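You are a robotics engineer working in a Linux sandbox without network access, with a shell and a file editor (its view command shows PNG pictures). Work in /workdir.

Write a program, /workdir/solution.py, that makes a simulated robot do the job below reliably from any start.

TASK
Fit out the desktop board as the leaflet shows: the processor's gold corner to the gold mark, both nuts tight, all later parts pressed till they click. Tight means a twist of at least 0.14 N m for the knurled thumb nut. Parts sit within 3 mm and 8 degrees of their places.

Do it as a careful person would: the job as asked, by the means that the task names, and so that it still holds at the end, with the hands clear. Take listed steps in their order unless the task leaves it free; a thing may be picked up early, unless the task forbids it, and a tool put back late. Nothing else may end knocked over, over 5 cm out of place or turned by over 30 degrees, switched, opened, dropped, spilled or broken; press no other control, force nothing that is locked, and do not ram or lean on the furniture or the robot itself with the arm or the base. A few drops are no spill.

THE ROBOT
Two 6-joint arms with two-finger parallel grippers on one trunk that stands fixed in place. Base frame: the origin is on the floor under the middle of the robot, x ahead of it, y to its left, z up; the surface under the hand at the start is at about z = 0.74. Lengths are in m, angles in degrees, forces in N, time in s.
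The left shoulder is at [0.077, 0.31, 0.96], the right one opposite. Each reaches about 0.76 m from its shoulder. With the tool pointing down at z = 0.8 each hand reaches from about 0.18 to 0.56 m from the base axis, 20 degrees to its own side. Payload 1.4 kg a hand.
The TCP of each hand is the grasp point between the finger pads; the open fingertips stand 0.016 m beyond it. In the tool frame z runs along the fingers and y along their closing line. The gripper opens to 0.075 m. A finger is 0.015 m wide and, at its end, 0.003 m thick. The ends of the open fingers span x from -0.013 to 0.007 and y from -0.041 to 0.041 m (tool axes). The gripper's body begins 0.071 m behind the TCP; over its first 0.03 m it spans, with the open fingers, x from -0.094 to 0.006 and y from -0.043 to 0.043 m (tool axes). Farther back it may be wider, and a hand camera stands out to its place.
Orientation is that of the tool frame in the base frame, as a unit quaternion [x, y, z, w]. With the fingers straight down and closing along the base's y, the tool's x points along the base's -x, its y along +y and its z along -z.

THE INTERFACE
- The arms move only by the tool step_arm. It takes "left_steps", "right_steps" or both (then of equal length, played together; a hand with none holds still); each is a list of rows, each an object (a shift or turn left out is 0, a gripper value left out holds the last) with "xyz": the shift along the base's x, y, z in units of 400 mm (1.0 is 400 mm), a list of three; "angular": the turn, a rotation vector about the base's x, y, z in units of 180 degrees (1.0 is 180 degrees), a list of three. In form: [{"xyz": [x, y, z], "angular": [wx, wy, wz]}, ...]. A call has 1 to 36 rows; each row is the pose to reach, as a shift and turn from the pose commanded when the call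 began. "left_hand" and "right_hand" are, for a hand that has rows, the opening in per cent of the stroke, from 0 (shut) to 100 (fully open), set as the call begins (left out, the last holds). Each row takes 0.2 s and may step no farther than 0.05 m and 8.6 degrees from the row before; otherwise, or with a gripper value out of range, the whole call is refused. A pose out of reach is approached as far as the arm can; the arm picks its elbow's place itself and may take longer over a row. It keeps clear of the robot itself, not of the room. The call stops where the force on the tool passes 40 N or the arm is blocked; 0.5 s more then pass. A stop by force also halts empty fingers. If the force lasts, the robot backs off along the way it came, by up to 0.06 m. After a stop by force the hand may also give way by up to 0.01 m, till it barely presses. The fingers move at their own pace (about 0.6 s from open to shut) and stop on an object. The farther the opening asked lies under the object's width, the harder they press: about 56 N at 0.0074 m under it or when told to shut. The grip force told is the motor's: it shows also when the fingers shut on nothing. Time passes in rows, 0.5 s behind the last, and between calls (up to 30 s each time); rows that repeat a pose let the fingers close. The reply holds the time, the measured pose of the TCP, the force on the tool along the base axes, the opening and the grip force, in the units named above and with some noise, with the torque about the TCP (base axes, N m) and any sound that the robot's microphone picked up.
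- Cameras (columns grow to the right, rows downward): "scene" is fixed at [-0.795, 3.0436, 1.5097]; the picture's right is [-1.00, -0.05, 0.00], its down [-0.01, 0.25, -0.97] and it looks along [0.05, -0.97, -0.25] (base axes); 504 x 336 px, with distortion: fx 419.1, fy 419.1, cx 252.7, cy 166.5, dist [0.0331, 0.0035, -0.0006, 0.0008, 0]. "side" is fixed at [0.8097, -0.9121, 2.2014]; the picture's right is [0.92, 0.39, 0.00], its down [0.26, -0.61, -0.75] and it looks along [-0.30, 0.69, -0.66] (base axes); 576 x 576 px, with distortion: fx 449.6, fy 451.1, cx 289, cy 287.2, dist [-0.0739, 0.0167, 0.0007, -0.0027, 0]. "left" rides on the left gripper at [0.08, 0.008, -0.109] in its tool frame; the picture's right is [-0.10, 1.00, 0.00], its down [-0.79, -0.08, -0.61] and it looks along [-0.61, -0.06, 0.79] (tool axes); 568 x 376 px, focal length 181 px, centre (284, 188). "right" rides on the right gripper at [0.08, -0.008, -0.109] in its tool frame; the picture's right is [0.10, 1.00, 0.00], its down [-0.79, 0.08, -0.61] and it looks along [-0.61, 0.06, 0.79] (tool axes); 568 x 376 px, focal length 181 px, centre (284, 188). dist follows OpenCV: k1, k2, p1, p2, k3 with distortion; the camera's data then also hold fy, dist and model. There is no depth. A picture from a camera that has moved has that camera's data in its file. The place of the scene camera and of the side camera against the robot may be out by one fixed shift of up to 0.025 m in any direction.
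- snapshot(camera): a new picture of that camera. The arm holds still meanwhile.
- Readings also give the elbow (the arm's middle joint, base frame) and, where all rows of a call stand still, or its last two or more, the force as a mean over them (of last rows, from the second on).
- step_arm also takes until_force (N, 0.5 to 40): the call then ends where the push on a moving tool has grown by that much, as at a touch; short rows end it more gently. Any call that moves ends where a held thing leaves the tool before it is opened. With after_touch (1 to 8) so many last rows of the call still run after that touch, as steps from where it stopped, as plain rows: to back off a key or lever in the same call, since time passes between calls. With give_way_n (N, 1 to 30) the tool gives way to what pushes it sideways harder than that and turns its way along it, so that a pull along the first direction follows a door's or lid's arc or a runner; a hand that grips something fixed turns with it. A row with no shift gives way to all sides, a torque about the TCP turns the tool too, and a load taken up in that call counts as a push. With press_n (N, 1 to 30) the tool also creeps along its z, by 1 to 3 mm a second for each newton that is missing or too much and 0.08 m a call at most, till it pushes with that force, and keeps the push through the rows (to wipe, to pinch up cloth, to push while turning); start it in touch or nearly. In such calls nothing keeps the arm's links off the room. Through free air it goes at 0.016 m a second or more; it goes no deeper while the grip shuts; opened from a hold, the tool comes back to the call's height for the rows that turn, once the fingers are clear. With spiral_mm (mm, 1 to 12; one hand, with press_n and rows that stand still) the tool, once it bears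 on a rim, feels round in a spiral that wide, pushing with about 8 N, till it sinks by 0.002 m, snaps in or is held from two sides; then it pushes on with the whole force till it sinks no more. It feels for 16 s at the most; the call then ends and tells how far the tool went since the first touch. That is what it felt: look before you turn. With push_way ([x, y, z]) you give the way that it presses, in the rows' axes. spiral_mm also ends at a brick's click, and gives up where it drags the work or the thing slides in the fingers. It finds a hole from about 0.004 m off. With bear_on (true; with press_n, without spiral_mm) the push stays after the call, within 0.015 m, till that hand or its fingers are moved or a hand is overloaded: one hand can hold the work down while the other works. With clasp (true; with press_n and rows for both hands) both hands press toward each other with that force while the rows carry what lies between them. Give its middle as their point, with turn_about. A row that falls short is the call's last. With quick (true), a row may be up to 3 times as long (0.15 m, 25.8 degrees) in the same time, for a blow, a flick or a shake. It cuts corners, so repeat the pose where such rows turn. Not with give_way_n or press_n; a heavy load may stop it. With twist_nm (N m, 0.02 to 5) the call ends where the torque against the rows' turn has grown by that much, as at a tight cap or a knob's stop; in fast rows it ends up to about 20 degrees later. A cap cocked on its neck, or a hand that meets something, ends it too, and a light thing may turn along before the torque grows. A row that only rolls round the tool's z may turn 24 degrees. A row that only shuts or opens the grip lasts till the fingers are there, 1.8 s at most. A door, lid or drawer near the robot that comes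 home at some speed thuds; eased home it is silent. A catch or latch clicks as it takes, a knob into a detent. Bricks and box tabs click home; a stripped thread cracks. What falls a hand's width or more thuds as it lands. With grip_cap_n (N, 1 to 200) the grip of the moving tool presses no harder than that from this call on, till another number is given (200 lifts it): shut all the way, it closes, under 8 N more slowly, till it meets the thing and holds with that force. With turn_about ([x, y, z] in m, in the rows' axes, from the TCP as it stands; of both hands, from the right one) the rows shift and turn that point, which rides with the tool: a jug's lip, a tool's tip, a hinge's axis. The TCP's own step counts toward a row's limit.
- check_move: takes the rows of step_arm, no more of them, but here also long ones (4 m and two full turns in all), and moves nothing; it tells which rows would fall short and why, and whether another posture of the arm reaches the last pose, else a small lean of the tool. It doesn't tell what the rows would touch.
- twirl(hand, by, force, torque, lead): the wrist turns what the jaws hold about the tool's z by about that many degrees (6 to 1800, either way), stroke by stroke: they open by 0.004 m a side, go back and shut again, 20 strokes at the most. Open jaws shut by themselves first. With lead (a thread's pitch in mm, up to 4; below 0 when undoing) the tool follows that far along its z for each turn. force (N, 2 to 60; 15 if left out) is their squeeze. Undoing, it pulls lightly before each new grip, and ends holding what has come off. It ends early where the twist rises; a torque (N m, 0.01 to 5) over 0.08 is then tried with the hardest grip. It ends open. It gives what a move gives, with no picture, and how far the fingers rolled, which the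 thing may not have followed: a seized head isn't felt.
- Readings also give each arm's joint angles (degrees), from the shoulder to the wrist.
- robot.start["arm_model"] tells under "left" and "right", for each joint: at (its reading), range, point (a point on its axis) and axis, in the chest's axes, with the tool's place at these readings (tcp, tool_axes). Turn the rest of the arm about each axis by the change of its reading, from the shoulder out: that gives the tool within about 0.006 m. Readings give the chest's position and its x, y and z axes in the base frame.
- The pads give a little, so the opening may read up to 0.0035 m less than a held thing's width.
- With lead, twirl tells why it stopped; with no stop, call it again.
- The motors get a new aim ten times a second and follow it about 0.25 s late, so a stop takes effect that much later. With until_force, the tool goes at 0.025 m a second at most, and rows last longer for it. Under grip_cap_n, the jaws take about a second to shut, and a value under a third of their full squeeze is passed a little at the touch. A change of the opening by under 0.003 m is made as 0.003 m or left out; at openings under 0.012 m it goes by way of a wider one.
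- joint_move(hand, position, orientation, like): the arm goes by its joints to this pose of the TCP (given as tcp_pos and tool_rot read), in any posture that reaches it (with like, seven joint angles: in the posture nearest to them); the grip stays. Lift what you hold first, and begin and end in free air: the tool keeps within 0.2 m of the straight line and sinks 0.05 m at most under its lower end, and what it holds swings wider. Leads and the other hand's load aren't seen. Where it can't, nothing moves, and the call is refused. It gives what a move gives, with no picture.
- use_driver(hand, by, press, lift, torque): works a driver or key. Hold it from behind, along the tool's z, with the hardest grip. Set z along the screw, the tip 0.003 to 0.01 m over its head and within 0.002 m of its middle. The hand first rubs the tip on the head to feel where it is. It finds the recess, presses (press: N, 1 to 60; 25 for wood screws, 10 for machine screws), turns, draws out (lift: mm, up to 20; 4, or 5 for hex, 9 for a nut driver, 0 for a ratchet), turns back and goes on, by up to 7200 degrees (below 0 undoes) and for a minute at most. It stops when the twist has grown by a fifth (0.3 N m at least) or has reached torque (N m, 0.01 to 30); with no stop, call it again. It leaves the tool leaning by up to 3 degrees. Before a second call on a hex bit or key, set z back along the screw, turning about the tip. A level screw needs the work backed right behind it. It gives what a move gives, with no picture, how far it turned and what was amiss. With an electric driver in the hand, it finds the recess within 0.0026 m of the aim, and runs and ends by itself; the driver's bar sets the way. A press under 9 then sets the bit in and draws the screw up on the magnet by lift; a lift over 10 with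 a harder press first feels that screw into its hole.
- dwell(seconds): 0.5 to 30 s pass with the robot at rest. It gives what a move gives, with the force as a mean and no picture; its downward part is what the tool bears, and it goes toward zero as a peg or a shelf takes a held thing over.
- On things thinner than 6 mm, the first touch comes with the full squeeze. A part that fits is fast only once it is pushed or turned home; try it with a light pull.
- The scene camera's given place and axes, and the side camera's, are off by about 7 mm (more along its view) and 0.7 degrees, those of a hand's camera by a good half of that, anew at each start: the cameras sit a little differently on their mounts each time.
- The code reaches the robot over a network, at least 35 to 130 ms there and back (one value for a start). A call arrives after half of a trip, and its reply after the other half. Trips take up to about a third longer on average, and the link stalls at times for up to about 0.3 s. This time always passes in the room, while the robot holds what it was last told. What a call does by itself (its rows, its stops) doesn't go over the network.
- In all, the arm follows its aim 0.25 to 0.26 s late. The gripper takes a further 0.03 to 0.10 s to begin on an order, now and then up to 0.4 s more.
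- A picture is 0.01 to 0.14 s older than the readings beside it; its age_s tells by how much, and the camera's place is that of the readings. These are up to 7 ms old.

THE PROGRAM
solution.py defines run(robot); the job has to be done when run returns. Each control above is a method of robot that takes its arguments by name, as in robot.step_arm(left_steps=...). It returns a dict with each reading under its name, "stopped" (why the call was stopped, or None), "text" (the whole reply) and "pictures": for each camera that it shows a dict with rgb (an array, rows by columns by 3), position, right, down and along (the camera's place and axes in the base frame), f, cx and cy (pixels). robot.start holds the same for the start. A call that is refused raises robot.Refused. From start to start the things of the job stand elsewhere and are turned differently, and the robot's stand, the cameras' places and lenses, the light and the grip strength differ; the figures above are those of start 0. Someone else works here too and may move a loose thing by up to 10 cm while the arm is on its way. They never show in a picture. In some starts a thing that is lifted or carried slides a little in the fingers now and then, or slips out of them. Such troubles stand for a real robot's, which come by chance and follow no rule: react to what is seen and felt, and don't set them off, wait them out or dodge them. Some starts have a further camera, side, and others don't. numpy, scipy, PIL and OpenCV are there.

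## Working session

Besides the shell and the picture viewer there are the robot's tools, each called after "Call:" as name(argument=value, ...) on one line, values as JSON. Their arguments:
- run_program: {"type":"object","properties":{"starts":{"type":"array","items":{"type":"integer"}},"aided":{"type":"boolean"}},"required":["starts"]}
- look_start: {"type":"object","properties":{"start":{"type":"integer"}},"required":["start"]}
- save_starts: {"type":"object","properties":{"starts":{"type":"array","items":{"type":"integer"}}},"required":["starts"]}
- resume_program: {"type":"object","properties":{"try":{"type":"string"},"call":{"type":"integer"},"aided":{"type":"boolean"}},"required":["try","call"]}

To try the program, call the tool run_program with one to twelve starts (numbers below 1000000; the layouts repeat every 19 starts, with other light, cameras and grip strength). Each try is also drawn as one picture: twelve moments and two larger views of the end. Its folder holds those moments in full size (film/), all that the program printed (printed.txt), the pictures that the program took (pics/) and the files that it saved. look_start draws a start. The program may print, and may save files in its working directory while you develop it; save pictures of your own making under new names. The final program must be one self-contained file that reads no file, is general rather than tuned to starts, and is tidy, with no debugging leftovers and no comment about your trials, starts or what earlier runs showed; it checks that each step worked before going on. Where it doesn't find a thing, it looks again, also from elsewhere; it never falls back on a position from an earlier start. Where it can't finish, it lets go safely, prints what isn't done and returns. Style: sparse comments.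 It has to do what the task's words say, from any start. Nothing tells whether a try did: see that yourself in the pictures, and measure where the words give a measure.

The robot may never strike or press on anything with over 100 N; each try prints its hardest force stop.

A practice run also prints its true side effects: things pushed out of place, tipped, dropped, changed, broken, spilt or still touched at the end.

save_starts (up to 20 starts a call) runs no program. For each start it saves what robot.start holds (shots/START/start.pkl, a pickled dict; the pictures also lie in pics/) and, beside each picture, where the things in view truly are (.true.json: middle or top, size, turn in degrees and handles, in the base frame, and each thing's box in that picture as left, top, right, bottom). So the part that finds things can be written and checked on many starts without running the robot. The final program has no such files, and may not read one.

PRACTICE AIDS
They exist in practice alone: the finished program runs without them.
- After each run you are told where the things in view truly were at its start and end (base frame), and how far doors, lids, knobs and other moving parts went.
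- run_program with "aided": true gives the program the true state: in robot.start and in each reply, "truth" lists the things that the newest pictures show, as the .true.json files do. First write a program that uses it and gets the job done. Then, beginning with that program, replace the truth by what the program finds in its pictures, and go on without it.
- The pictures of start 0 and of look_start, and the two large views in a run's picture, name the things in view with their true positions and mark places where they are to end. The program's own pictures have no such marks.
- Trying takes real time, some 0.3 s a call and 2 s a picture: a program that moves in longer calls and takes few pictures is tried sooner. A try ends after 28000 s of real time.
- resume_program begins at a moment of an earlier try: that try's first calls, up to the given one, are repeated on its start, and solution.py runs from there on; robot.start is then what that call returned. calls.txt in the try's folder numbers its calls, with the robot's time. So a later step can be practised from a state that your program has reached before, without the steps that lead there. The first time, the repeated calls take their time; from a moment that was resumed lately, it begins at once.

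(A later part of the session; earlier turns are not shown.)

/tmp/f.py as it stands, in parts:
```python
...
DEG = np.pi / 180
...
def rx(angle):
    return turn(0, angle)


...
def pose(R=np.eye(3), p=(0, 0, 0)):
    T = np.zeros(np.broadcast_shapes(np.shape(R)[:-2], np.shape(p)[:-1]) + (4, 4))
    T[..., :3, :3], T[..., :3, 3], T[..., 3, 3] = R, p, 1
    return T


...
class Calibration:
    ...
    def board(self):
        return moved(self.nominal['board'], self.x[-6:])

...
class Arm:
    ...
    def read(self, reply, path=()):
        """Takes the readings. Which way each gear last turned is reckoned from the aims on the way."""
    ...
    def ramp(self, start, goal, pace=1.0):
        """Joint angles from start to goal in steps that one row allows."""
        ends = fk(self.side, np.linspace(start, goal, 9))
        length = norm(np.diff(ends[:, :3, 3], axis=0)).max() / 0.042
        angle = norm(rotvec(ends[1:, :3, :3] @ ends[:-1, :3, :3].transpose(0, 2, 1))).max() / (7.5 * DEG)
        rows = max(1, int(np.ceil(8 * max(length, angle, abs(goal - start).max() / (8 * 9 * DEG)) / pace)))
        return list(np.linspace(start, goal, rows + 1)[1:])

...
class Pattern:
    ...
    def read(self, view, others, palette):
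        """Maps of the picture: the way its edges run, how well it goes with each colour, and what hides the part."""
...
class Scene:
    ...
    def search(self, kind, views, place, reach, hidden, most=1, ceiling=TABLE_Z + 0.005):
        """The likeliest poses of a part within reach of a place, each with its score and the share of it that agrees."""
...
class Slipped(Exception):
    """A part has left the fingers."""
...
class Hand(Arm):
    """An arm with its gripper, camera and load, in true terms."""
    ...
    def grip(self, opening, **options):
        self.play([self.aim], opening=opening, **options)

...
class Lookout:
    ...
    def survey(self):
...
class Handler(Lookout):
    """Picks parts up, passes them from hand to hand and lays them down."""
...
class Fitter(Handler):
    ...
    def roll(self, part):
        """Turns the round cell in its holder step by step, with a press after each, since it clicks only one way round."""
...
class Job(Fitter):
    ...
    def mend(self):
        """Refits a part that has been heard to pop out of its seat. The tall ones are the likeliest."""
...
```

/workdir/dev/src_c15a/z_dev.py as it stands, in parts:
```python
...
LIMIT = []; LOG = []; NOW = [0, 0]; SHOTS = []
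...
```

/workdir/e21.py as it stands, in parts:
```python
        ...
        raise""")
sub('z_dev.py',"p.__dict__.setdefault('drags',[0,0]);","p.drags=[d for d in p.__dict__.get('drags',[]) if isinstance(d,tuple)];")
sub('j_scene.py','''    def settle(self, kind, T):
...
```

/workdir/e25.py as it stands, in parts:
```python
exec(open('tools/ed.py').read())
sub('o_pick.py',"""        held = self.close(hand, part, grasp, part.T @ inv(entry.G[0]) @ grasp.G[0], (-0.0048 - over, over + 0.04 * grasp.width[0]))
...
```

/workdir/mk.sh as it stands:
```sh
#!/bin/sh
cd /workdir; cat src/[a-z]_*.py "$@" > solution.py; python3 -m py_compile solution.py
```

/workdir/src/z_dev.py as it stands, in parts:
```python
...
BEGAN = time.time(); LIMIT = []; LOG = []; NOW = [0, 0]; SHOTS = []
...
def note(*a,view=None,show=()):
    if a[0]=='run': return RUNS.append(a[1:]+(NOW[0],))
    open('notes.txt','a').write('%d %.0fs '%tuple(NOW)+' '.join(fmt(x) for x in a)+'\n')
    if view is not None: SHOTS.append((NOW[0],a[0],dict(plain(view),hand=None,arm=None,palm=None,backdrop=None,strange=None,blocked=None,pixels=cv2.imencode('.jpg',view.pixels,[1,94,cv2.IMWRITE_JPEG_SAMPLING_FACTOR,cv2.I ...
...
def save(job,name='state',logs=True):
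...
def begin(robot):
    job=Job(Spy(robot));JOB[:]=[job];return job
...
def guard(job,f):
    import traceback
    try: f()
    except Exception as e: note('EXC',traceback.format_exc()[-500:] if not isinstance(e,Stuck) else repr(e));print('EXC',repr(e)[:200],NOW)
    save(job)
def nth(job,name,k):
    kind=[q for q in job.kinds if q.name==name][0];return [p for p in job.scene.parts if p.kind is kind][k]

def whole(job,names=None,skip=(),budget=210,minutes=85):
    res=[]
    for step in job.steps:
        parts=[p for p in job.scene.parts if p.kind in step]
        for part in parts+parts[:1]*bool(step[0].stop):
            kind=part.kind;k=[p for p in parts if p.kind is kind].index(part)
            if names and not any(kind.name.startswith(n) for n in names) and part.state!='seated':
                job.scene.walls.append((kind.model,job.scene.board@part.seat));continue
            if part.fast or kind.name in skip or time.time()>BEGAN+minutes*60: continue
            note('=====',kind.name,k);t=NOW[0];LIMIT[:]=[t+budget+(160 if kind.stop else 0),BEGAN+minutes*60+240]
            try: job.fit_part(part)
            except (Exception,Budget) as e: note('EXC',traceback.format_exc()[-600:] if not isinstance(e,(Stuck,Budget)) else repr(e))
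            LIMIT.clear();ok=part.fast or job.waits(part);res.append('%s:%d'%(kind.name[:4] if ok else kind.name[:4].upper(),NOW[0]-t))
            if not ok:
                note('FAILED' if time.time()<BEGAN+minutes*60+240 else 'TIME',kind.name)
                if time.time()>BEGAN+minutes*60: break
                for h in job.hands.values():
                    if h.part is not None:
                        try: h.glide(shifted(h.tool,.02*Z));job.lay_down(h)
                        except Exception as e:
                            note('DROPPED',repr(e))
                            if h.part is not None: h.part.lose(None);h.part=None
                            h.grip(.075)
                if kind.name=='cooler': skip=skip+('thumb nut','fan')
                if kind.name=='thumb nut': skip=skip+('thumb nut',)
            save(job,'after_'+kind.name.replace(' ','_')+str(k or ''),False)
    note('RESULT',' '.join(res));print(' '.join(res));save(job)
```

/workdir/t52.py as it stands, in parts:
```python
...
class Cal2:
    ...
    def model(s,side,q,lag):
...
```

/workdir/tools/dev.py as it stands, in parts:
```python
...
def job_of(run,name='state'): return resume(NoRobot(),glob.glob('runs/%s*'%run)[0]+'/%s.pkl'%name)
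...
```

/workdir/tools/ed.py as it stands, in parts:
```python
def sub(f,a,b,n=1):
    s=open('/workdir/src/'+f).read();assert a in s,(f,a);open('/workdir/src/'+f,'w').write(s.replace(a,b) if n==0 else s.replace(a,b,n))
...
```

```bash
cd /workdir; cat src/n_look.py
```

```text
# ---------------------------------------------------------------- looking

LOOK_ALIKE = {'thumb nut', 'buzzer'}
HARD_TO_SEE = {'long heat sink', 'drive heat sink', 'clock cell', 'video card'}


def about(T, point, covariance):
    """The covariance of a pose from one about a point, both in the outer axes."""
    A = carry(T[:3, 3] - point)
    return A @ covariance @ A.T


def lying_doubt(part, T, across, up, tilt, yaw):
    if part.sight is not part.kind:
        tilt, yaw = 0.2, 0.8
    return about(T, apply(T, part.model.middle), spread(np.array([across, across, up]), np.array([tilt, tilt, yaw])))


def uncover(view, point):
    """Leaves only so much of the other arm masked as is nearer than a point."""
    eye = view.camera[:3, 3]
    view.blocked = view.palm | outline_mask(view.camera, [body for body in view.arm if norm(body.mean(0) - eye) < norm(point - eye)], 3)


class Lookout:
    """Both hands as carriers of cameras."""

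    def __init__(self, robot):
        self.cal = Calibration({side: nominal_mount(side) for side in SIDE})
        self.hands = {side: Hand(robot, side, self.cal) for side in SIDE}
        for side, hand in self.hands.items():
            hand.other = self.hands[OTHER[side]]
        self.steps, self.scene, self.watching = leaflet(), None, False
        self.kinds = [kind for step in self.steps for kind in step]

    def go(self, hand, T, terrain, opening=None):
        self.watching = False
        hand.other.park(terrain)
        hand.travel(T, terrain, opening)

    def sight_fingers(self, view):
        """Tells the calibration where the camera sits, from the fingers in its picture."""
        camera, blocked = view.camera, view.blocked
        view.camera, view.blocked = self.cal.mount(view.side), blocked | (np.arange(HEIGHT) >= 232)[:, None]
        fit = Fit(fingers(view.opening), np.eye(4), spread(8, 0.8), [view],
                  rounds=(1, 1) if self.cal.fingers[view.side] else (3, 2, 1, 1))
        if fit.share > 0.6:
            noise = np.linalg.inv(fit.information + np.linalg.inv(spread(30, 5))) + spread(0.2, 0.2)
            self.cal.add_fingers(view.side, inv(view.camera) @ fit.T, np.linalg.inv(noise))
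            self.cal.solve()
        view.camera, view.blocked = camera, blocked

    def sight_board(self, hand):
        """Takes a picture for the calibration and for finding things."""
        view, cal = hand.look(), self.cal
        self.sight_fingers(view)
        hand.frame(view)
        if cal.sightings[hand.side]:
            fit = Fit(BOARD, cal.board, 4 * view.doubt, [view], view.hand, (2, 1, 1))
        else:
            fit = max((Fit(BOARD, cal.board, view.doubt, [view], view.hand, (3, 2, 2, 1, 1), T)
                       for T in search_board(view)[:2] + [cal.board]), key=lambda f: f.share)
        note('sight', hand.side, fit.share, fit.count)
        if fit.share > 0.55 and fit.count > 60:
            cal.add_board(view, fit)
            view.board = inv(view.camera) @ fit.T
            cal.solve(3)
        return view

    def board_in(self, hand, view, lows=()):
        """Fits the board to a picture. The hand keeps the last pose that it made out from its present place.

        A hand that bears on something is higher than it reads, so that the board may seem to lie lower by one of lows."""
        scene, held = self.scene, [(h.part.model, h.load) for h in self.hands.values() if h.part is not None]
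        start = scene.board if hand.board is None else hand.board
        shift = start @ inv(scene.board)
        others = view.hand + held + [(model, shift @ T) for model, T in scene.things()]
        fitted = lambda doubt, rounds, T: Fit(BOARD, scene.board, 4 * view.doubt + doubt, [view], others, rounds, T)
        fits = [fitted(spread(1, 0.1), (2, 1, 1), start)] + [fitted(spread(3, 0.3), (2, 1, 1), shifted(start, -low * Z)) for low in lows]
        if max(f.share for f in fits) < 0.58:
            fits.append(fitted(spread(4, 0.4), (4, 3, 2, 1, 1), start))
        fit = max(fits, key=lambda f: f.share + 0.03 * (f is fits[0]))
        hand.board = fit.T if fit.share > 0.33 and fit.count > 40 else start
        note('board', fit.share, fit.count, difference(fit.T, scene.board), len(fits))
        return fit

    def look(self, hand):
        """A picture taken in free air, which also serves the calibration."""
        view = hand.look()
        fit = self.board_in(hand, view)
        if fit.share > 0.6 and fit.count > 150:
            relative = inv(view.camera) @ fit.T
            self.cal.add_board(view, fit)
            self.cal.solve(1)
            hand.frame(view)
            hand.board = view.camera @ relative
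        return view

    def unsteadiness(self, view, T):
        """The covariance of a pose, as a picture shows it, that comes from the doubt about the camera's place."""
        return about(T, self.cal.board[:3, 3], view.doubt)

    def viewpoints(self, hand, terrain, target, distance):
        """Free poses of the tool that show a place, each with its readings and the cost of its distance and posture."""
        radial, mount = np.arctan2(*(target - shoulder(hand.side))[1::-1]), self.cal.mount(hand.side)
        yaw, tilt, roll, right, down, far = np.random.default_rng(0).uniform(
            (-50 * DEG, -20 * DEG, -108 * DEG, -0.8, -0.75, 0), (50 * DEG, 70 * DEG, 108 * DEG, 0.8, -0.2, 1), (12000, 6)).T
        R, far = pointing(radial + yaw, tilt, roll), 1 + 1.3 * far ** 2
        sight = (R @ mount[:3, :3] @ np.c_[right, down, 1 + 0 * far][..., None])[..., 0]
        sight /= norm(sight)[:, None]
        T = pose(R, target - sight * (distance * far)[:, None] - R @ mount[:3, 3])
        q, room = self.cal.reach(hand.side, T)
        cost = 2 * (far - 1) + 0.6 * right ** 2 + 2 * (down + 0.3) ** 2 + 0.1 * norm(q - hand.q) + 0.1 * abs(roll)
        ok = np.flatnonzero(room > 6 * DEG)
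        for balls in (hand.balls(0.075)[::7], hand.balls(0.075)):
            ok = ok[terrain.headroom(T[ok], balls) > hand.ROOM + 0.001]
        return T[ok], q[ok], cost[ok], sight[ok]

    def viewpoint(self, hand, terrain, target, distance, unlike=(), along=Z):
        """The cost and the tool's pose for a steep, free view of a place, unlike some others and fairly along an axis."""
        T, _, cost, sight = self.viewpoints(hand, terrain, target, distance)
        ray = target - sight[:, None] * np.linspace(0.03, distance, 25)[:, None]
        cost = cost + 4 * (1 + sight[:, 2]) + 3 * (terrain.distance(ray).min(1) < 0.003) + 6 * lack(abs(sight @ along), 0.75)
        for view in unlike:
            cost += 3 * lack(norm(target - sight * distance - view.camera[:3, 3]), distance)
        return (cost.min(), T[cost.argmin()]) if len(cost) else (np.inf, None)

    def crossing_view(self, holder, tool, terrain, unlike=()):
        """The other tool's pose for a view of the held part that adds the most to the holder's own, if there is one."""
        hand, kind, load = holder.other, holder.part.kind, tool @ holder.grasp.G[0]
        target, mount = apply(load, kind.model.middle * (1, 1, 0.7)), self.cal.mount(holder.other.side)
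        T, q, cost, sight = self.viewpoints(hand, terrain, target, 0.13 + 0.5 * kind.radius)
        own = target - (tool @ self.cal.mount(holder.side))[:3, 3]
        cost = cost / 2 - np.log(1.01 - (sight @ own / norm(own)) ** 2) + 2 * lack(-sight[:, 2], 0.5)
        for other in unlike:
            cost += 4 * lack(norm((T @ mount)[:, :3, 3] - (other @ mount)[:3, 3]), 0.12)
        ok = np.argsort(cost)
        ok = ok[hand.room(q[ok], terrain, 0.075, 0.035) > hand.ROOM][:600] if len(ok) else ok
        seen = in_view(kind, load, (T[ok] @ mount)[:, :3, 3], [(tool, holder.opening)], terrain)
        return T[ok[np.argmin(cost[ok] - 2 * np.log(seen + 0.01))]] if len(ok) else None

    def table_places(self, side):
        return apply(self.cal.board, np.array([(0.12, 0.2, 0), (0.2, 0.3, 0), (0.08, 0.37, 0), (-0.16, 0.33, 0), (-0.17, 0.1, 0)]) * (1, SIDE[side], 1))

    def survey(self):
        cal, views = self.cal, []
        overhead = Terrain([], 0.83)
        self.hands['left'].drive([self.hands['left'].parking])
        for side in ('right', 'left'):
            hand, s = self.hands[side], SIDE[side]
            hand.travel(pose(pointing(-15 * s * DEG, 25 * DEG), (0.44, 0.09 * s - 0.05, 0.95)), overhead)
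            views.append(self.sight_board(hand))
            for yaw, tilt, roll, (x, y, z) in ((45, 10, -50, (-0.07, 0.07, 0.9)), (10, 45, 20, (0.05, 0.09, 0.9)),
                                               (30, 15, 80, (-0.08, 0.1, 0.91))):
                T = pose(pointing(-s * yaw * DEG, tilt * DEG, -s * roll * DEG), cal.board[:3, 3] * (1, 1, 0) + (x, s * y, z))
                while cal.reach(side, T)[1] < 6 * DEG:
                    T = shifted(T, 0.03 * (shoulder(side) - T[:3, 3]) * (1, 1, 0))
                hand.travel(T, overhead)
                views.append(self.sight_board(hand))
            if len(cal.sightings[side]) < 2:
                raise Stuck('the board was not found')
            terrain = Terrain([(Model([box((160, 400), 640, (0, 300), WHITE)]), cal.board)], 0.825)
            for place in self.table_places(side):
                hand.travel(self.viewpoint(hand, terrain, place, 0.22)[1], terrain)
                views.append(self.sight_board(hand))
            hand.park(terrain)
        for view in views:
            self.hands[view.side].frame(view)
        self.scene = Scene(cal.board, self.kinds, views)
        self.take_stock(views)

    def take_stock(self, views):
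        """Finds all loose parts anew, with closer looks at what is in doubt or was out of sight."""
        scene, visited = self.scene, [np.zeros(3)]
        loose = [part for part in scene.parts if part.state == 'loose']
        scene.find(loose, views)
        for rounds in range(4):
            before = len(views)
            note('stock', ' '.join('%s(%d,%d)%.2f' % (p.kind.name[:6], *p.middle[:2] * 1e3, p.trust) if p.T is not None else p.kind.name + '?' for p in loose))
            for part in loose:
                if part.T is not None and part.trust < (1 if part.kind.name in LOOK_ALIKE else 0.45):
                    close = self.close_up(part, ())
                    views = views + close
                    if close and not self.examine(part, close):
                        part.trust = 0
            if rounds < 3 and any(part.trust < 0.3 for part in loose):
                scene.find([part for part in loose if part.trust < 0.3], views)
                for place in sorted(scene.unexplained(views), key=lambda p: p[1]) * any(part.trust < 0.3 for part in loose):
                    if norm(np.array(visited) - place).min() > 0.045:
                        visited.append(place)
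                        views = views + self.glance(place, 0.16)
                scene.find([part for part in loose if part.trust < 0.3], views)
            if len(views) == before:
                break
        return views

    def glance(self, place, distance, *wishes):
        """A picture of a place from close by, with the free hand that sees it best, as a list of one or none."""
        terrain = self.scene.terrain()
        (_, T), hand = min(((self.viewpoint(hand, terrain, place, distance, *wishes), hand) for hand in self.hands.values()
                            if hand.part is None), key=lambda o: o[0][0] + norm(place - shoulder(o[1].side)))
        if T is None:
            return []
        self.go(hand, T, terrain, 0.075)
        return [self.look(hand)]

    def close_up(self, part, unlike):
        along = part.T[:3, 2] if part.kind.name == 'buzzer' else Z
        return self.glance(part.middle, 0.125 + 0.7 * part.kind.radius, unlike, along)

    def best_fit(self, part, views, place, reach, but):
        """The merit of the part's best fit near a place, which is over 1 if it passes, and its pose."""
        scene, kind, around = self.scene, part.kind, self.scene.around(but)
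        others, guesses = lambda view: view.hand + around, [(part.T, 1)]
        leaning = lambda T: part.state == 'astray' or 0.07 < abs(T[2, :3]).sum() - 1 and kind.turns
        doubts = lambda T: (((2, 2, 3, 3), (6, 4, 12, 12)) if leaning(T) else
                            ((3, 0.7, 0.5, 1.5), (7, 1, 2, 3)) if part.state == 'home' else ((3, 0.7, 1.5, 6), (5, 1, 4, 12)))
        known = part.trust == 1 and part.T is not None and norm(part.middle - place) < 0.001
        if part.state == 'astray':
            guesses = [(part.T, part.trust)] + scene.fallen(part, views, 0.25)
        if part.state == 'loose' and not (known and kind.name == 'clock cell' and not part.misses):
            found = scene.search(kind, views, place, reach + 0.15 * kind.radius, scene.hider(but), 4)
            found = [(T, share) for T, _, share in found if share > max(0.12, found[0][2] - 0.25)]
            guesses = [(scene.settle(kind, T), share) for T, share in found]
            guesses += [(scene.settle(kind, T, TABLE_Z + 0.008), share)
                        for (T, share), (high, _) in zip(found, guesses) if high[2, 3] > T[2, 3] + 0.004]
            if known and all(kind.apart(T, part.T)[1] > 15 * DEG for T, _ in guesses):
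                guesses.append((part.T, max([0.15] + [share - 0.1 for _, share in found])))
        fits = [(seek(part.sight, T, *[lying_doubt(part, T, *doubt) + self.unsteadiness(views[0], T) for doubt in doubts(T)], views, others), share)
                for T, share in guesses]
        fits.sort(key=lambda f: -f[0].worth - 0.5 * f[1] - 0.08 * kind.lies_as_usual(f[0].T))
        note('examine', kind.name, [(f.look, f.share, share) for f, share in fits], fits and fits[0][0].T, fits and err(part, fits[0][0].T), view=views[-1], show=[(part.model, f.T) for f, _ in fits])
        if not fits or not fits[0][0].sure or fits[0][0].look + fits[0][1] / 2 < 0.65 - 0.15 * known:
            return 0, None
        fit = fits[0][0]
        if part.state == 'home' and kind.name == 'memory stick' and fit.look < 0.78:
            return 0, None
        still = known and np.less(kind.apart(fit.T, part.T), (0.005, 10 * DEG)).all()
        strict = (part.state == 'loose' or part.state == 'astray' and not known) and kind.name not in HARD_TO_SEE and not still
        return (fit.look + fit.share / 2) / (0.95 if strict else 0.72), dot_up(kind, fit.T, views, others)

    def examine(self, part, views):
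        """Sets the part's pose from close pictures, or that of another part that turns out to lie there. Tells whether it is there."""
        place, rivals = part.middle, {}
        found = [(*self.best_fit(part, views, place, 0.006, [part]), part)]
        if part.state == 'loose' and found[0][0] < 1.25:
            for other in sorted(self.scene.parts, key=lambda p: -p.trust):
                alike = {part.kind.name, other.kind.name} <= LOOK_ALIKE
                if other.state == 'loose' and other.kind is not part.kind and (alike or other.T is None and other.kind.name not in HARD_TO_SEE):
                    rivals[other.kind] = other
            found += [(*self.best_fit(other, views, place, 0.014, [part, other]), other) for other in rivals.values()]
        merit, T, winner = max(found, key=lambda f: f[0] - 0.12 * (f[2] is not part))
        if merit < 1 + 0.12 * (winner is not part):
            return False
        winner.T, winner.trust = T, 1
        if winner is not part:
            part.decoys.append(place)
            part.lose(part.last)
        return winner is part

    def confirm(self, part, views):
        """Looks closely at where the part should be, and sets its pose. Tells whether it is there."""
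        unlike = [view for view in views if norm(view.camera[:3, 3] - part.middle) < 0.2 + part.kind.radius]
        for _ in range(2):
            close = self.close_up(part, unlike) if part.T is not None else []
            views += close
            unlike += close
            self.scene.review(close, part)
            if close and self.examine(part, close):
                self.scene.find_missing(close, 0.3)
                return True
        return False

    def wider_looks(self, last):
        """More and more pictures round a place and then of the whole table, each time with the least share that is worth a look."""
        if last is not None:
            yield self.glance(last, 0.26), 0.35
            yield [view for shift in 0.08 * np.array([X, Y, -X, -Y]) for view in self.glance(last + shift, 0.2)], 0.2
        for least in (0.15, 0.1):
            views = [view for side in SIDE for place in self.table_places(side) for view in self.glance(place, 0.1 + 0.8 * least)]
            yield self.take_stock(views), least

    def locate(self, part):
        """Sets the part's pose from close by. Where it isn't found, the search goes wider and wider."""
        scene, views = self.scene, []
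        if part.T is not None:
            last, trusted = part.middle, part.trust == 1 or part.state != 'loose'
            if self.confirm(part, views):
                return
            if part.state == 'home':
                pad = scene.pads[part.home[0]][1]
                views += [view for x in (-0.08, 0.08) for view in self.glance(apply(pad, x * X), 0.24)]
                scene.find_pad(part.home[0], views, scene.grounds(views))
                note('pad', difference(scene.pads[part.home[0]][1], pad))
                if self.confirm(part, views):
                    return
            part.decoys += [last] * (not trusted)
            part.lose(last)
        last = part.last
        for more, least in self.wider_looks(last):
            views += more
            for _ in range(2):
                if part.T is None:
                    scene.find_missing(views[-24:], least)
                    for T, share in scene.fallen(part, views[-10:], 0.3)[:1] if part.T is None and least < 0.3 else ():
                        part.T, part.trust, part.state = T, share, 'astray'
                    note('refind', least, part.T, part.state)
                if part.T is not None:
                    place = part.middle
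                    if self.confirm(part, views):
                        return
                    part.decoys.append(place)
                    part.lose(last)
            part.decoys = part.decoys * (least > 0.15)
        raise Stuck('the %s was not found' % part.kind.name)

    def in_hand(self, hand, views, around):
        """Measures how the hand holds its part, which may also have swung round in the fingers. The first view is its own."""
        kind, tool, n = hand.part.kind, views[0].tool, len(views)
        axes, T, others = np.kron(np.eye(2), tool[:3, :3]), tool @ hand.prior, lambda view: view.hand + around
        doubts = lambda T: [about(T, apply(tool, ANCHOR), axes @ spread(np.array(shift), np.array(angle)) @ axes.T) for shift, angle in (
            ((1.2 * n, 0.4, n), (0.5 * n, 1.5, 0.5 * n)), ((4, 0.6, 4), (3, 7, 3)))]
        for view in views:
            uncover(view, apply(T, kind.model.middle))
        fit = seek(kind, T, *doubts(T), views, others)
        if not fit.sure and fit.seen > 0.3:
            swung = [tool @ pose(ry(angle), ANCHOR) @ shifted(hand.prior, -ANCHOR) for angle in np.radians((-65, -42, -20, 20, 42, 65))]
            better = max((seek(kind, T, *doubts(T), views, others) for T in swung), key=lambda f: f.worth)
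            note('swung', '%.2f/%.2f/%.1f' % (better.look, better.share, better.seen), difference(inv(tool) @ better.T, hand.prior))
            if better.sure and better.look > max(0.55, fit.look + 0.2):
                fit, fit.surprise = better, True
        for view in views: note('in hand', '%.2f/%.2f/%.1f' % (fit.look, fit.share, fit.seen) + '!' * fit.surprise, difference(inv(tool) @ fit.T, hand.prior), view=view, show=[(hand.part.model, fit.T)])
        hand.unsure = 0 if fit.sure or fit.seen < 0.3 else hand.unsure + 1
        if fit.surprise and not fit.sure:
            hand.grasp.G[0] = hand.prior
            return fit
        righted = dot_up(kind, fit.T, views, others, 0.1)
        hand.grasp.G[0] = inv(tool) @ righted
        if fit.surprise or righted is not fit.T:
            hand.prior = hand.grasp.G[0].copy()
        return fit

    def watch(self, holder, tool, terrain, unlike=()):
        """Sets the free hand where its camera shows the held part from another side."""
        hand, T = holder.other, self.crossing_view(holder, tool, terrain, unlike)
        note('watch', T)
        self.watching = T is not None
        if self.watching:
            hand.travel(T, terrain, 0.075)

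    def side_views(self, hand, board):
        """The watching hand's picture, if there is one, placed to agree with this pose of the board."""
        if not self.watching:
            return []
        view = hand.other.look()
        fit = self.board_in(hand.other, view)
        shift = board @ inv(hand.other.board)
        view.camera, view.hand[0] = shift @ view.camera, (view.hand[0][0], shift @ view.tool)
        return [view] * bool(fit.share > 0.45 and fit.count > 80)

    def sight_seat(self, hand, free=False, lows=()):
        """Measures the held part and the board together. Tells the board's pose and the part's fit."""
        view, scene = self.look(hand) if free else hand.look(), self.scene
        if not free:
            self.board_in(hand, view, lows)
        board = hand.board
        seated = [(p.model, board @ inv(scene.board) @ p.T) for p in scene.parts if p.state == 'seated']
        return board, self.in_hand(hand, [view] + self.side_views(hand, board), [(BOARD, board)] + seated)
```

```bash
cd /workdir; ls runs | grep ^049; cat > t170.py <<'E'
exec(open('tools/dev.py').read())
import time
class Done(Exception): pass
for d in sorted(glob.glob('runs/049*')):
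    run=os.path.basename(d)
    if not os.path.exists(d+'/after_clock_cell.pkl'): continue
    job=job_of(run,'after_clock_cell')
    for h in job.hands.values(): h.part=None
    part=nth(job,'clock cell',0);part.T=job.scene.board@part.seat;part.state='seated'
    def go(hand,T,terrain,opening=None): raise Done()
    job.go=go;t=time.time();print(run,(job.scene.board[:3,3]*1e3).round())
    try: job.roll(part);print('  no way')
    except Done: pass
    print('  %.1fs'%(time.time()-t))
E
(ulimit -v 3000000; timeout 250 python3 -u t170.py 2>&1 | tail -50); grep -n "clock cell" src/*.py; sed -n 1,106p src/i_kinds.py
```

```text
049_start133
049_start134
049_start136
049_start138
049_start141
049_start142
049_start145
049_start146
049_start147
049_start149
049_start150
049_start151
049_start133 [561.  25. 755.]
roll left -0.22 1 at[579  83 782] z[ 0.   -0.71 -0.71] y[-1. -0.  0.] at[579  73 783] z[-0.   -0.19 -0.98] y[-1. -0.  0.]
  0.4s
049_start134 [562. -75. 754.]
  no way
  0.4s
049_start136 [513. -73. 755.]
roll right 2.07 0 at[531 -20 784] z[-0.    0.26 -0.97] y[ 1.  0. -0.] at[531 -25 784] z[-0.    0.53 -0.85] y[ 1.  0. -0.]
  0.4s
049_start138 [562. -75. 755.]
  no way
  0.4s
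049_start141 [512. -25. 754.]
roll left -0.29 1 at[530  32 781] z[-0.   -0.71 -0.71] y[-1.  0. -0.] at[530  23 782] z[ 0.   -0.19 -0.98] y[-1.  0. -0.]
  0.5s
049_start142 [511. -76. 755.]
roll right 1.46 0 at[529 -31 783] z[ 0.    0.34 -0.94] y[-1. -0. -0.] at[529 -36 781] z[-0.   0.6 -0.8] y[-1. -0. -0.]
  0.5s
049_start145 [511. -25. 755.]
roll left -0.28 1 at[529  33 781] z[-0.   -0.71 -0.71] y[-1.  0.  0.] at[529  23 782] z[-0.   -0.19 -0.98] y[-1.  0.  0.]
  0.5s
049_start146 [562. -74. 755.]
roll right 6.29 0 at[580 -34 784] z[-0.    0.34 -0.94] y[ 1. -0. -0.] at[580 -38 780] z[ 0.   0.6 -0.8] y[ 1. -0. -0.]
  0.4s
049_start147 [511. -74. 756.]
roll right 1.47 0 at[529 -24 784] z[-0.    0.34 -0.94] y[-1.  0.  0.] at[529 -29 783] z[-0.   0.6 -0.8] y[-1.  0.  0.]
  0.5s
049_start149 [561.  26. 754.]
roll left 1.54 0 at[579  83 781] z[ 0.   -0.71 -0.71] y[-1. -0.  0.] at[579  79 782] z[ 0.   -0.47 -0.88] y[-1. -0.  0.]
  0.4s
049_start150 [ 562. -124.  755.]
roll right 2.48 0 at[580 -77 784] z[ 0.    0.26 -0.97] y[ 1. -0.  0.] at[580 -82 782] z[ 0.    0.53 -0.85] y[ 1. -0.  0.]
  0.4s
049_start151 [562. -76. 755.]
  no way
  0.4s
src/c_models.py:60:         'clock cell': ((78.4, -81.8), (12, 24), 20), 'video card': ((144, -6.5), (24, 116), 86)}
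src/i_kinds.py:9:HOMES = {'memory stick': (0, (-75.5, 33.8, 6), (-75.5, 80.3, 6)), 'video card': (0, (144.5, -6.5, 6)), 'clock cell': (0, (78.4, -81.8, 5)),
src/i_kinds.py:75:        [Kind('clock cell', cell(), [(18, 50, 1)], 2, 7.5, 'up | front', shown=cell_top()),
src/l_plan.py:7:LAYING = {'clock cell': 14, 'drive heat sink': 7, 'stick drive': 4, 'long heat sink': 4}
src/n_look.py:6:HARD_TO_SEE = {'long heat sink', 'drive heat sink', 'clock cell', 'video card'}
src/n_look.py:223:        if part.state == 'loose' and not (known and kind.name == 'clock cell' and not part.misses):
src/q_job.py:88:        if part.kind.name == 'clock cell':


# ---------------------------------------------------------------- the leaflet

RESTS = {'up': np.eye(3), 'front': ry(-np.pi / 2), 'back': ry(np.pi / 2), 'left': rx(-np.pi / 2), 'right': rx(np.pi / 2),
         'down': rx(np.pi)}


HOMES = {'memory stick': (0, (-75.5, 33.8, 6), (-75.5, 80.3, 6)), 'video card': (0, (144.5, -6.5, 6)), 'clock cell': (0, (78.4, -81.8, 5)),
         'processor': (1, (-36, 67, 12.7)), 'socket frame': (1, (-29, -60, 12.7)), 'stick drive': (1, (43, 51.5, 12.7)),
         'drive heat sink': (1, (47, -59, 12.7))}


DIAGONALS = [(1, 2, angle) for angle in (-35, -25, 25, 35)]
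LEANS, JUST_INSIDE = (-26, -18, -10, 0, 10, 18, 26), 0.0034


class Kind:
    """A kind of part. turns: how often it fits in a full turn. entry: its height over the seat at the first touch.

    Its rests are named after the side that lies below, the usual ones before the bar. body: its shape for grasps.
    skews: slanted grasps that hold it. plain: its look without fine ribs. tab: which of its solids can be pinched alone.
    leans: the angles at which it may be let go just inside its seat, for a press to bring it home.
    cants: leans that a slot allows. shown: what can be seen of it in its foam. A broad part lies flat in its seat."""

    def __init__(self, name, solids, seats, turns, entry, rests, body=None, skews=(), plain=None, tab=None, leans=(), shown=None):
        self.name, self.model, self.turns, self.entry = name, Model(solids), turns, entry * MM
        self.seats = [pose(p=np.array(seat) * MM) for seat in seats]
        self.skin, self.radius = Skin(self.model), norm(self.model.high - self.model.middle)
        self.rests = {name: RESTS[name] for name in rests.replace('|', '').split()}
        self.clicks = name not in ('processor', 'socket frame', 'cooler', 'thumb nut')
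        self.stop = 0.005 if name == 'thumb nut' else 0
        sole = np.ptp(self.model.corners[self.model.corners[:, 2] < self.model.low[2] + MM], axis=0)[:2]
        self.broad, self.foot = sole.min() > 0.0138, sole.max() / 2 * bool(turns)
        self.at_home = Kind(name, shown, seats, turns, entry, rests) if shown else self
        self.usual = rests.split('|')[0].split()
        stands = sole.min() > 0.0115
        self.steady = ['up'] * int(stands) + [rest for rest in self.usual if rest != 'up'] or list(self.rests)[1:]
        self.body, self.skews = body or [solid for solid in solids if solid.hard], skews
        self.plain, self.tab = Model(plain) if plain else self.model, tab and solids[tab]
        self.twins = pose(rz(np.arange(turns or 24) * 2 * np.pi / (turns or 24)))
        tipped = [pose(ry(a), (-0.0017 * np.sin(a), 0, self.model.high[0] * abs(np.sin(a)) + self.entry - JUST_INSIDE)) @ self.twins
                  for a in np.radians(leans)]
        self.seatings = np.vstack([self.twins] + tipped)
        self.cants = np.vstack([pose(ry(a * DEG)) @ self.twins for a in (-6, -3, 3, 6)])[:99 * bool(skews)]
        self.hull = np.vstack([solid.corners for solid in self.body] + [self.skin.points[::4]])

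    def apart(self, A, B):
        """The distance and the angle between two poses, as far as they can be told apart."""
        turned = A[:3, :3].T @ B[:3, :3]
        cosine = (np.einsum('nij,ij->n', self.twins[:, :3, :3], turned).max() - 1) / 2 if self.turns else turned[2, 2]
        return norm(apply(A, self.model.middle) - apply(B, self.model.middle)), np.arccos(np.clip(cosine, -1, 1))

    def lies_as_usual(self, T):
        return any(RESTS[rest][2] @ T[2, :3] > 0.9 for rest in self.usual)

    def lying(self, rest, yaw, at, tilt=np.eye(3)):
        """Poses on a rest, with the part's middle over the given points and its lowest corner on their level."""
        R = tilt @ RESTS[rest]
        drop = ((self.model.corners - self.model.middle) @ R[2]).min()
        R = rz(yaw) @ R
        return pose(R, at - drop * Z - R @ self.model.middle)


def leaflet():
    return [
        [Kind('processor', processor(), [(*SOCKET, 3)], 1, 2.7, 'up |', [box(40, 40, (0, 7), SILVER)])],
        [Kind('socket frame', socket_frame(), [(*SOCKET, 0)], 2, 5.7, 'up |', [box(74, 58, (0, 8), RED)])],
        [Kind('cooler', cooler(), [(*SOCKET, 10)], 2, 17.5, 'up | front')],
        [Kind('thumb nut', nut(), [(*at, 17) for at in STUDS], 0, 14.5, 'up | front down')],
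        [Kind('fan', fan(), [(*SOCKET, 40)], 4, 3.5, 'up | down')],
        [Kind('square heat sink', square_sink(), [(62, 38, 1.5)], 4, 2.5, 'up | front down', [box(36, 36, (0, 15), GOLD)]),
         Kind('long heat sink', long_sink(), [(-109, 18, 1), (-109, -48, 1)], 2, 2.5, 'front | up down', [box(14, 56, (0, 24), GREY)],
              plain=long_sink_outline())],
        [Kind('clock cell', cell(), [(18, 50, 1)], 2, 7.5, 'up | front', shown=cell_top()),
         Kind('stick drive', drive(), [(14, -20, 2)], 1, 7, 'up |', leans=LEANS)],
        [Kind('drive heat sink', drive_sink(), [(14, -20, 5.5)], 2, 3.5, 'up | front', leans=LEANS)],
        [Kind('memory stick', memory(), [(-42, 86, 1.5), (-42, 106, 1.5)], 1, 4.5, 'up | left right')],
        [Kind('security module', security(), [(104, 66, 1.2)], 2, 5, 'front | up left down', None, DIAGONALS),
         Kind('buzzer', buzzer(), [(104, 102, 1)], 0, 3.3, 'front | up down'),
         Kind('start button', start_button(), [(62, 98, 1.2)], 2, 5, 'front | up left down', None, DIAGONALS),
         Kind('wireless module', wireless(), [(58, -14, 1.2)], 2, 5, 'front | up left', None, DIAGONALS)],
        [Kind('network card', network_card(), [(54, -70, 1.2)], 1, 5, 'front | back up', tab=3)],
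        [Kind('video card', video_card(), [(108, -50, 1.2)], 1, 5, 'up | front back', tab=2)]]


class Part:
    """One part: its pose, if known. Its state is home, loose, held, astray on the board, or seated."""

    def __init__(self, kind, number):
        self.kind, self.model, homes = kind, kind.model, HOMES.get(kind.name)
        self.home, self.state = homes and (homes[0], homes[1 + number]), 'home' if homes else 'loose'
        self.T, self.last, self.trust, self.fast, self.spent = None, None, 0, False, 0
        self.seat, self.decoys, self.pressed, self.drags = kind.seats[number], [], [], []
        self.turns, self.presses, self.layings, self.fetches, self.misses = 0, 0, 0, 0, 0

    def lose(self, place):
        self.T, self.last, self.state, self.trust = None, place, 'loose', 0

    @property
    def sight(self):
        return self.kind.at_home if self.state == 'home' else self.kind

    @property
    def middle(self):
        return apply(self.T, self.model.middle)
```

```bash
cd /workdir; cat src/f_arm.py; cat > t171.py <<'E'
exec(open('tools/dev.py').read())
for d in sorted(glob.glob('runs/049*')):
    run=os.path.basename(d);job=job_of(run,'state')
    print(run,[h.clicks for h in job.hands.values()],sum(p.fast and p.kind.clicks for p in job.scene.parts),[p.kind.name for p in job.scene.parts if not p.fast])
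E
(ulimit -v 3000000; timeout 250 python3 -u t171.py 2>&1 | tail -50); grep -h RESULT runs/049*/notes.txt
```

```text
# ---------------------------------------------------------------- driving the arms

FRICTION = DEG * np.array([[0.38, 0.485, 0.28, 0.75, 0.64, 0.66], [0, 0.091, 0.131, 0.29, 0, 0]])
SAG = -DEG * np.array([0, 0.016, 0.041, 0.15, 1, 0])
STIFFNESS = np.array([66, 66, 66, 15, 9, 9.])


def friction(side, q):
    """The middle and the half width of the band of aims that leave the joints at rest."""
    load = weight_torque(side, q)
    return SAG * load, FRICTION[0] + FRICTION[1] * abs(load)


def read_pose(reply, side):
    return pose(Rotation.from_quat(reply[side + '_tool_rot']).as_matrix(), reply[side + '_tcp_pos'])


def nominal_mount(side):
    s = SIDE[side]
    axes = [[-0.0976 * s, -0.78687, -0.60936], [0.99523, -0.0769 * s, -0.0601 * s], [0.00043 * s, -0.61231, 0.79062]]
    return pose(Rotation.from_matrix(axes).as_matrix(), (0.08, 0.008 * s, -0.109))


def read_angles(reply, side):
    """The joint readings, sharpened by the finer reading of the tool's position."""
    a, s = np.array(reply[side + '_joint angles']) * DEG, SIDE[side]
    q = np.array([-s * a[0], a[1], a[3] - np.pi / 2, a[4], s * (a[5] - np.pi / 2), -s * a[6]])
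    J = jacobian(side, q)[:3]
    return q + J.T @ np.linalg.solve(J @ J.T + 0.01 * np.eye(3), reply[side + '_tcp_pos'] - told_pose(side, q)[:3, 3])


class Arm:
    """One arm in the terms of its own readings: what it was told, and where it has got to."""

    BACKLASH = 0.15 * DEG

    def __init__(self, robot, side):
        self.robot, self.side = robot, side
        self.q = self.aim = read_angles(robot.start, side)
        self.lag, self.clicks, self.other, self.adrift = np.zeros(6), 0, None, False
        self.read(robot.start)

    def take(self, reply, path=()):
        """Takes a reply. A click counts one up, and a pop, with which a part comes out again, one down."""
        for sounds in re.findall('heard:(.*)', reply['text']):
            self.clicks += len(re.findall('click|snap', sounds)) - sounds.count('pop')
        self.read(reply, path)
        self.other.read(reply)

    def read(self, reply, path=()):
        """Takes the readings. Which way each gear last turned is reckoned from the aims on the way."""
        q, last = read_angles(reply, self.side), self.q
        sag, band = friction(self.side, q)
        for aim in list(path) + [None]:
            now = q if aim is None else np.clip(last, aim - sag - band, aim - sag + band)
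            if aim is None and len(path):
                now = np.where(abs(now - last) < 0.7 * DEG, np.where((now - last) * self.lag < 0, last, now), now)
            self.lag, last = np.clip(self.lag + (now - last) / self.BACKLASH, -1, 1), now
        self.q, self.reply = q, reply
        self.opening, self.force = reply[self.side + '_grip_width'], np.array(reply[self.side + '_ft_force'])

    def ramp(self, start, goal, pace=1.0):
        """Joint angles from start to goal in steps that one row allows."""
        ends = fk(self.side, np.linspace(start, goal, 9))
        length = norm(np.diff(ends[:, :3, 3], axis=0)).max() / 0.042
        angle = norm(rotvec(ends[1:, :3, :3] @ ends[:-1, :3, :3].transpose(0, 2, 1))).max() / (7.5 * DEG)
        rows = max(1, int(np.ceil(8 * max(length, angle, abs(goal - start).max() / (8 * 9 * DEG)) / pace)))
        return list(np.linspace(start, goal, rows + 1)[1:])

    def play(self, path, opening=None, rest=2, **options):
        """Follows aims, and rests at the last so that the slow wrist arrives."""
        path = list(path) + [path[-1]] * rest
        for first in range(0, len(path), 36):
            part = np.array(path[first:first + 36])
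            base = told_pose(self.side, self.aim)
            steps = [difference(T, base) for T in told_pose(self.side, part)]
            call = {self.side + '_steps': [{'xyz': list(s[:3] / 0.4), 'angular': list(s[3:] / np.pi)} for s in steps]}
            if opening is not None:
                call[self.side + '_hand'] = float(np.clip(opening / 0.075 * 100, 0, 100))
            reply = self.robot.step_arm(**call, **options)
            self.take(reply, part)
            self.aim, self.peak = part[-1], self.force
            if 'out of reach' in reply['text']:
                reply['stopped'] = reply['stopped'] or 'out of reach'
            if reply['stopped']:
                self.other.stay()
                self.stay()
                break
        return reply

    def stay(self):
        """Makes the present pose the commanded one, which is unknown after a stop of either arm."""
        position, orientation, like = [self.reply[self.side + key] for key in ('_tcp_pos', '_tool_rot', '_joint angles')]
        self.aim, self.adrift = self.q, False
        try:
            self.take(self.robot.joint_move(hand=self.side, position=position, orientation=orientation, like=like))
        except self.robot.Refused:
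            note('REFUSED stay')
            self.adrift = True

    def picture(self):
        shot = self.robot.snapshot(camera=self.side)['pictures'][self.side]
        return View(self.side, shot['rgb'], self.q, self.lag, self.opening)

049_start133 [10, 4] 14 ['thumb nut', 'thumb nut', 'video card']
049_start134 [4, 3] 8 ['processor', 'memory stick', 'security module', 'buzzer', 'start button', 'wireless module', 'network card', 'video card']
049_start136 [7, 8] 15 []
049_start138 [7, 8] 15 []
049_start141 [9, 6] 15 []
049_start142 [5, 10] 15 []
049_start145 [7, 7] 14 ['buzzer']
049_start146 [2, 6] 8 ['memory stick', 'security module', 'buzzer', 'start button', 'wireless module', 'network card', 'video card']
049_start147 [5, 9] 14 ['video card']
049_start149 [6, 5] 11 ['buzzer', 'wireless module', 'network card', 'video card']
049_start150 [2, 8] 10 ['long heat sink', 'start button', 'wireless module', 'network card', 'video card']
049_start151 [2, 3] 6 ['long heat sink', 'clock cell', 'memory stick', 'security module', 'buzzer', 'start button', 'wireless module', 'network card', 'video card']
1288 3371s RESULT proc:32 sock:28 cool:33 thum:105 THUM:334 fan:27 squa:105 long:41 long:34 cloc:50 stic:44 driv:30 memo:33 memo:29 secu:59 buzz:115 star:50 wire:37 netw:57
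1276 3331s RESULT PROC:266 sock:38 cool:32 thum:135 thum:119 thum:27 fan:39 squa:38 long:91 long:59 cloc:73 stic:244 driv:32 memo:36
1214 2832s RESULT proc:28 sock:37 cool:30 thum:115 thum:109 thum:15 fan:36 squa:52 long:47 long:40 cloc:39 stic:38 driv:38 memo:35 memo:68 secu:33 buzz:82 star:152 wire:43 netw:55 vide:53
1231 2897s RESULT proc:24 sock:28 cool:33 thum:126 thum:104 thum:15 fan:30 squa:34 long:45 long:42 cloc:98 stic:45 driv:65 memo:25 memo:31 secu:149 buzz:85 star:45 wire:38 netw:58 vide:64
1097 2620s RESULT proc:28 sock:40 cool:33 thum:126 thum:108 thum:15 fan:37 squa:37 long:55 long:41 cloc:44 stic:43 driv:44 memo:34 memo:30 secu:72 buzz:58 star:40 wire:47 netw:55 vide:65
1207 2858s RESULT proc:21 sock:35 cool:27 thum:104 thum:106 thum:15 fan:67 squa:28 long:66 long:45 cloc:30 stic:43 driv:40 memo:29 memo:86 secu:64 buzz:132 star:41 wire:48 netw:47 vide:83
1233 3103s RESULT proc:40 sock:29 cool:36 thum:108 thum:111 thum:15 fan:36 squa:34 long:50 long:51 cloc:52 stic:45 driv:43 memo:36 memo:30 secu:84 BUZZ:83 star:132 wire:47 netw:54 vide:70
1464 3481s RESULT proc:29 sock:43 cool:39 thum:129 thum:109 thum:15 fan:46 squa:231 long:49 long:40 cloc:157 stic:46 driv:51 memo:24 MEMO:258 SECU:150
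1354 3416s RESULT proc:21 sock:28 cool:30 thum:86 thum:115 thum:15 fan:31 squa:124 long:73 long:69 cloc:33 stic:43 driv:34 memo:37 memo:29 secu:68 buzz:89 star:53 wire:39 netw:51 VIDE:241
1405 3490s RESULT proc:25 sock:33 cool:35 thum:103 thum:113 thum:15 fan:33 squa:62 long:43 long:75 cloc:44 stic:48 driv:75 memo:29 memo:32 secu:46 BUZZ:280 star:93 WIRE:175
1359 3579s RESULT proc:26 sock:28 cool:31 thum:89 thum:115 thum:15 fan:36 squa:59 long:84 LONG:280 cloc:129 stic:49 driv:74 memo:25 memo:37 secu:68 buzz:59 STAR:107
1450 3598s RESULT proc:25 sock:46 cool:46 thum:127 thum:106 thum:15 fan:50 squa:46 long:51 LONG:280 CLOC:280 stic:47 driv:39 memo:30 MEMO:215
```

```bash
cd /workdir; python3 - <<'E'
exec(open('tools/ed.py').read())
sub('z_dev.py',"""            save(job,'after_'+kind.name.replace(' ','_')+str(k or ''),False)
""","""            save(job,'after_'+kind.name.replace(' ','_')+str(k or ''),False)
        if time.time()<BEGAN+minutes*60:
            LIMIT[:]=[NOW[0]+300,BEGAN+minutes*60+240]
            try: job.mend()
            except (Exception,Budget) as e: note('EXC mend',traceback.format_exc()[-600:])
            LIMIT.clear()
""")
E
cat > x17.py <<'E'

DROPS={};TWIST=[]
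_drive=Hand.drive
def drive(self,aims,**o):
    if self.part is not None and o.get('rest')==4 and self.part.kind.name in DROPS and len(aims)>1:
        f=DROPS.pop(self.part.kind.name);path=[self.aim]
        for a in aims: path+=self.ramp(path[-1],a)
        _drive(self,path[1:2+int(f*(len(path)-2))]);note('DROP',self.part.kind.name,self.load)
        self.grip(min(self.opening+.02,.075));self.grip(0);raise Slipped(self)
    return _drive(self,aims,**o)
Hand.drive=drive
_close=Handler.close
def close(self,hand,part,grasp,T,bounds):
    ok=_close(self,hand,part,grasp,T,bounds)
    if ok and part.kind.name=='clock cell' and TWIST:
        a=TWIST.pop();m=part.model.middle;R=rx(a*DEG);hand.prior=hand.prior@pose(R,m-R@m);hand.grasp.G[0]=hand.prior;note('TWIST',a)
    return ok
Handler.close=close
EARLY=('proc','sock','cool','fan','squa','long','cloc','stic','driv')
PLAN={169:(('long',)+LATE,{},0),170:(('long','cloc')+LATE,{},0),
 152:(('fan','cool','squa','cloc','stic','driv','memo','secu','buzz'),{'square heat sink':.9},40),
 153:(LATE,{'buzzer':.8},0),154:(EARLY,{'processor':.6},0),156:(LATE,{'start button':1.},0),158:(EARLY[3:]+('memo',),{'long heat sink':.7},-35),
 159:(LATE,{'memory stick':.8},0),162:(LATE,{'network card':.5},0),163:(LATE,{},0),161:(('squa','long','cloc','stic','driv','memo','vide'),{'stick drive':.9,'video card':.3},0),167:(LATE,{'wireless module':.9},0)}
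def run(robot):
    job=begin(robot);n=int(re.search(r'start(\d+)',os.getcwd())[1]);names,drops,tw=PLAN[n];DROPS.update(drops);TWIST.extend([tw]*bool(tw))
    def more():
        if time.time()<BEGAN+52*60: job.hands['left'].clicks-=1;LIMIT[:]=[NOW[0]+100,BEGAN+62*60];job.mend()
    guard(job,lambda:(job.survey(),save(job,'after_survey'),whole(job,names,skip=('thumb nut',),budget=330,minutes=58),more()))
E
./mk.sh x17.py; python3 -c "import solution"
```

```text
Traceback (most recent call last):
  File "<string>", line 1, in <module>
    import solution
  File "/workdir/solution.py", line 3602, in <module>
    PLAN={169:(('long',)+LATE,{},0),170:(('long','cloc')+LATE,{},0),
                         ^^^^
NameError: name 'LATE' is not defined
```

```bash
cd /workdir; sed -i "s/^EARLY=/LATE=('memory','secur','buzz','start','wire','netw','video')\nEARLY=/" x17.py; ./mk.sh x17.py; python3 -c "import solution"
```

```text
(no output)
```

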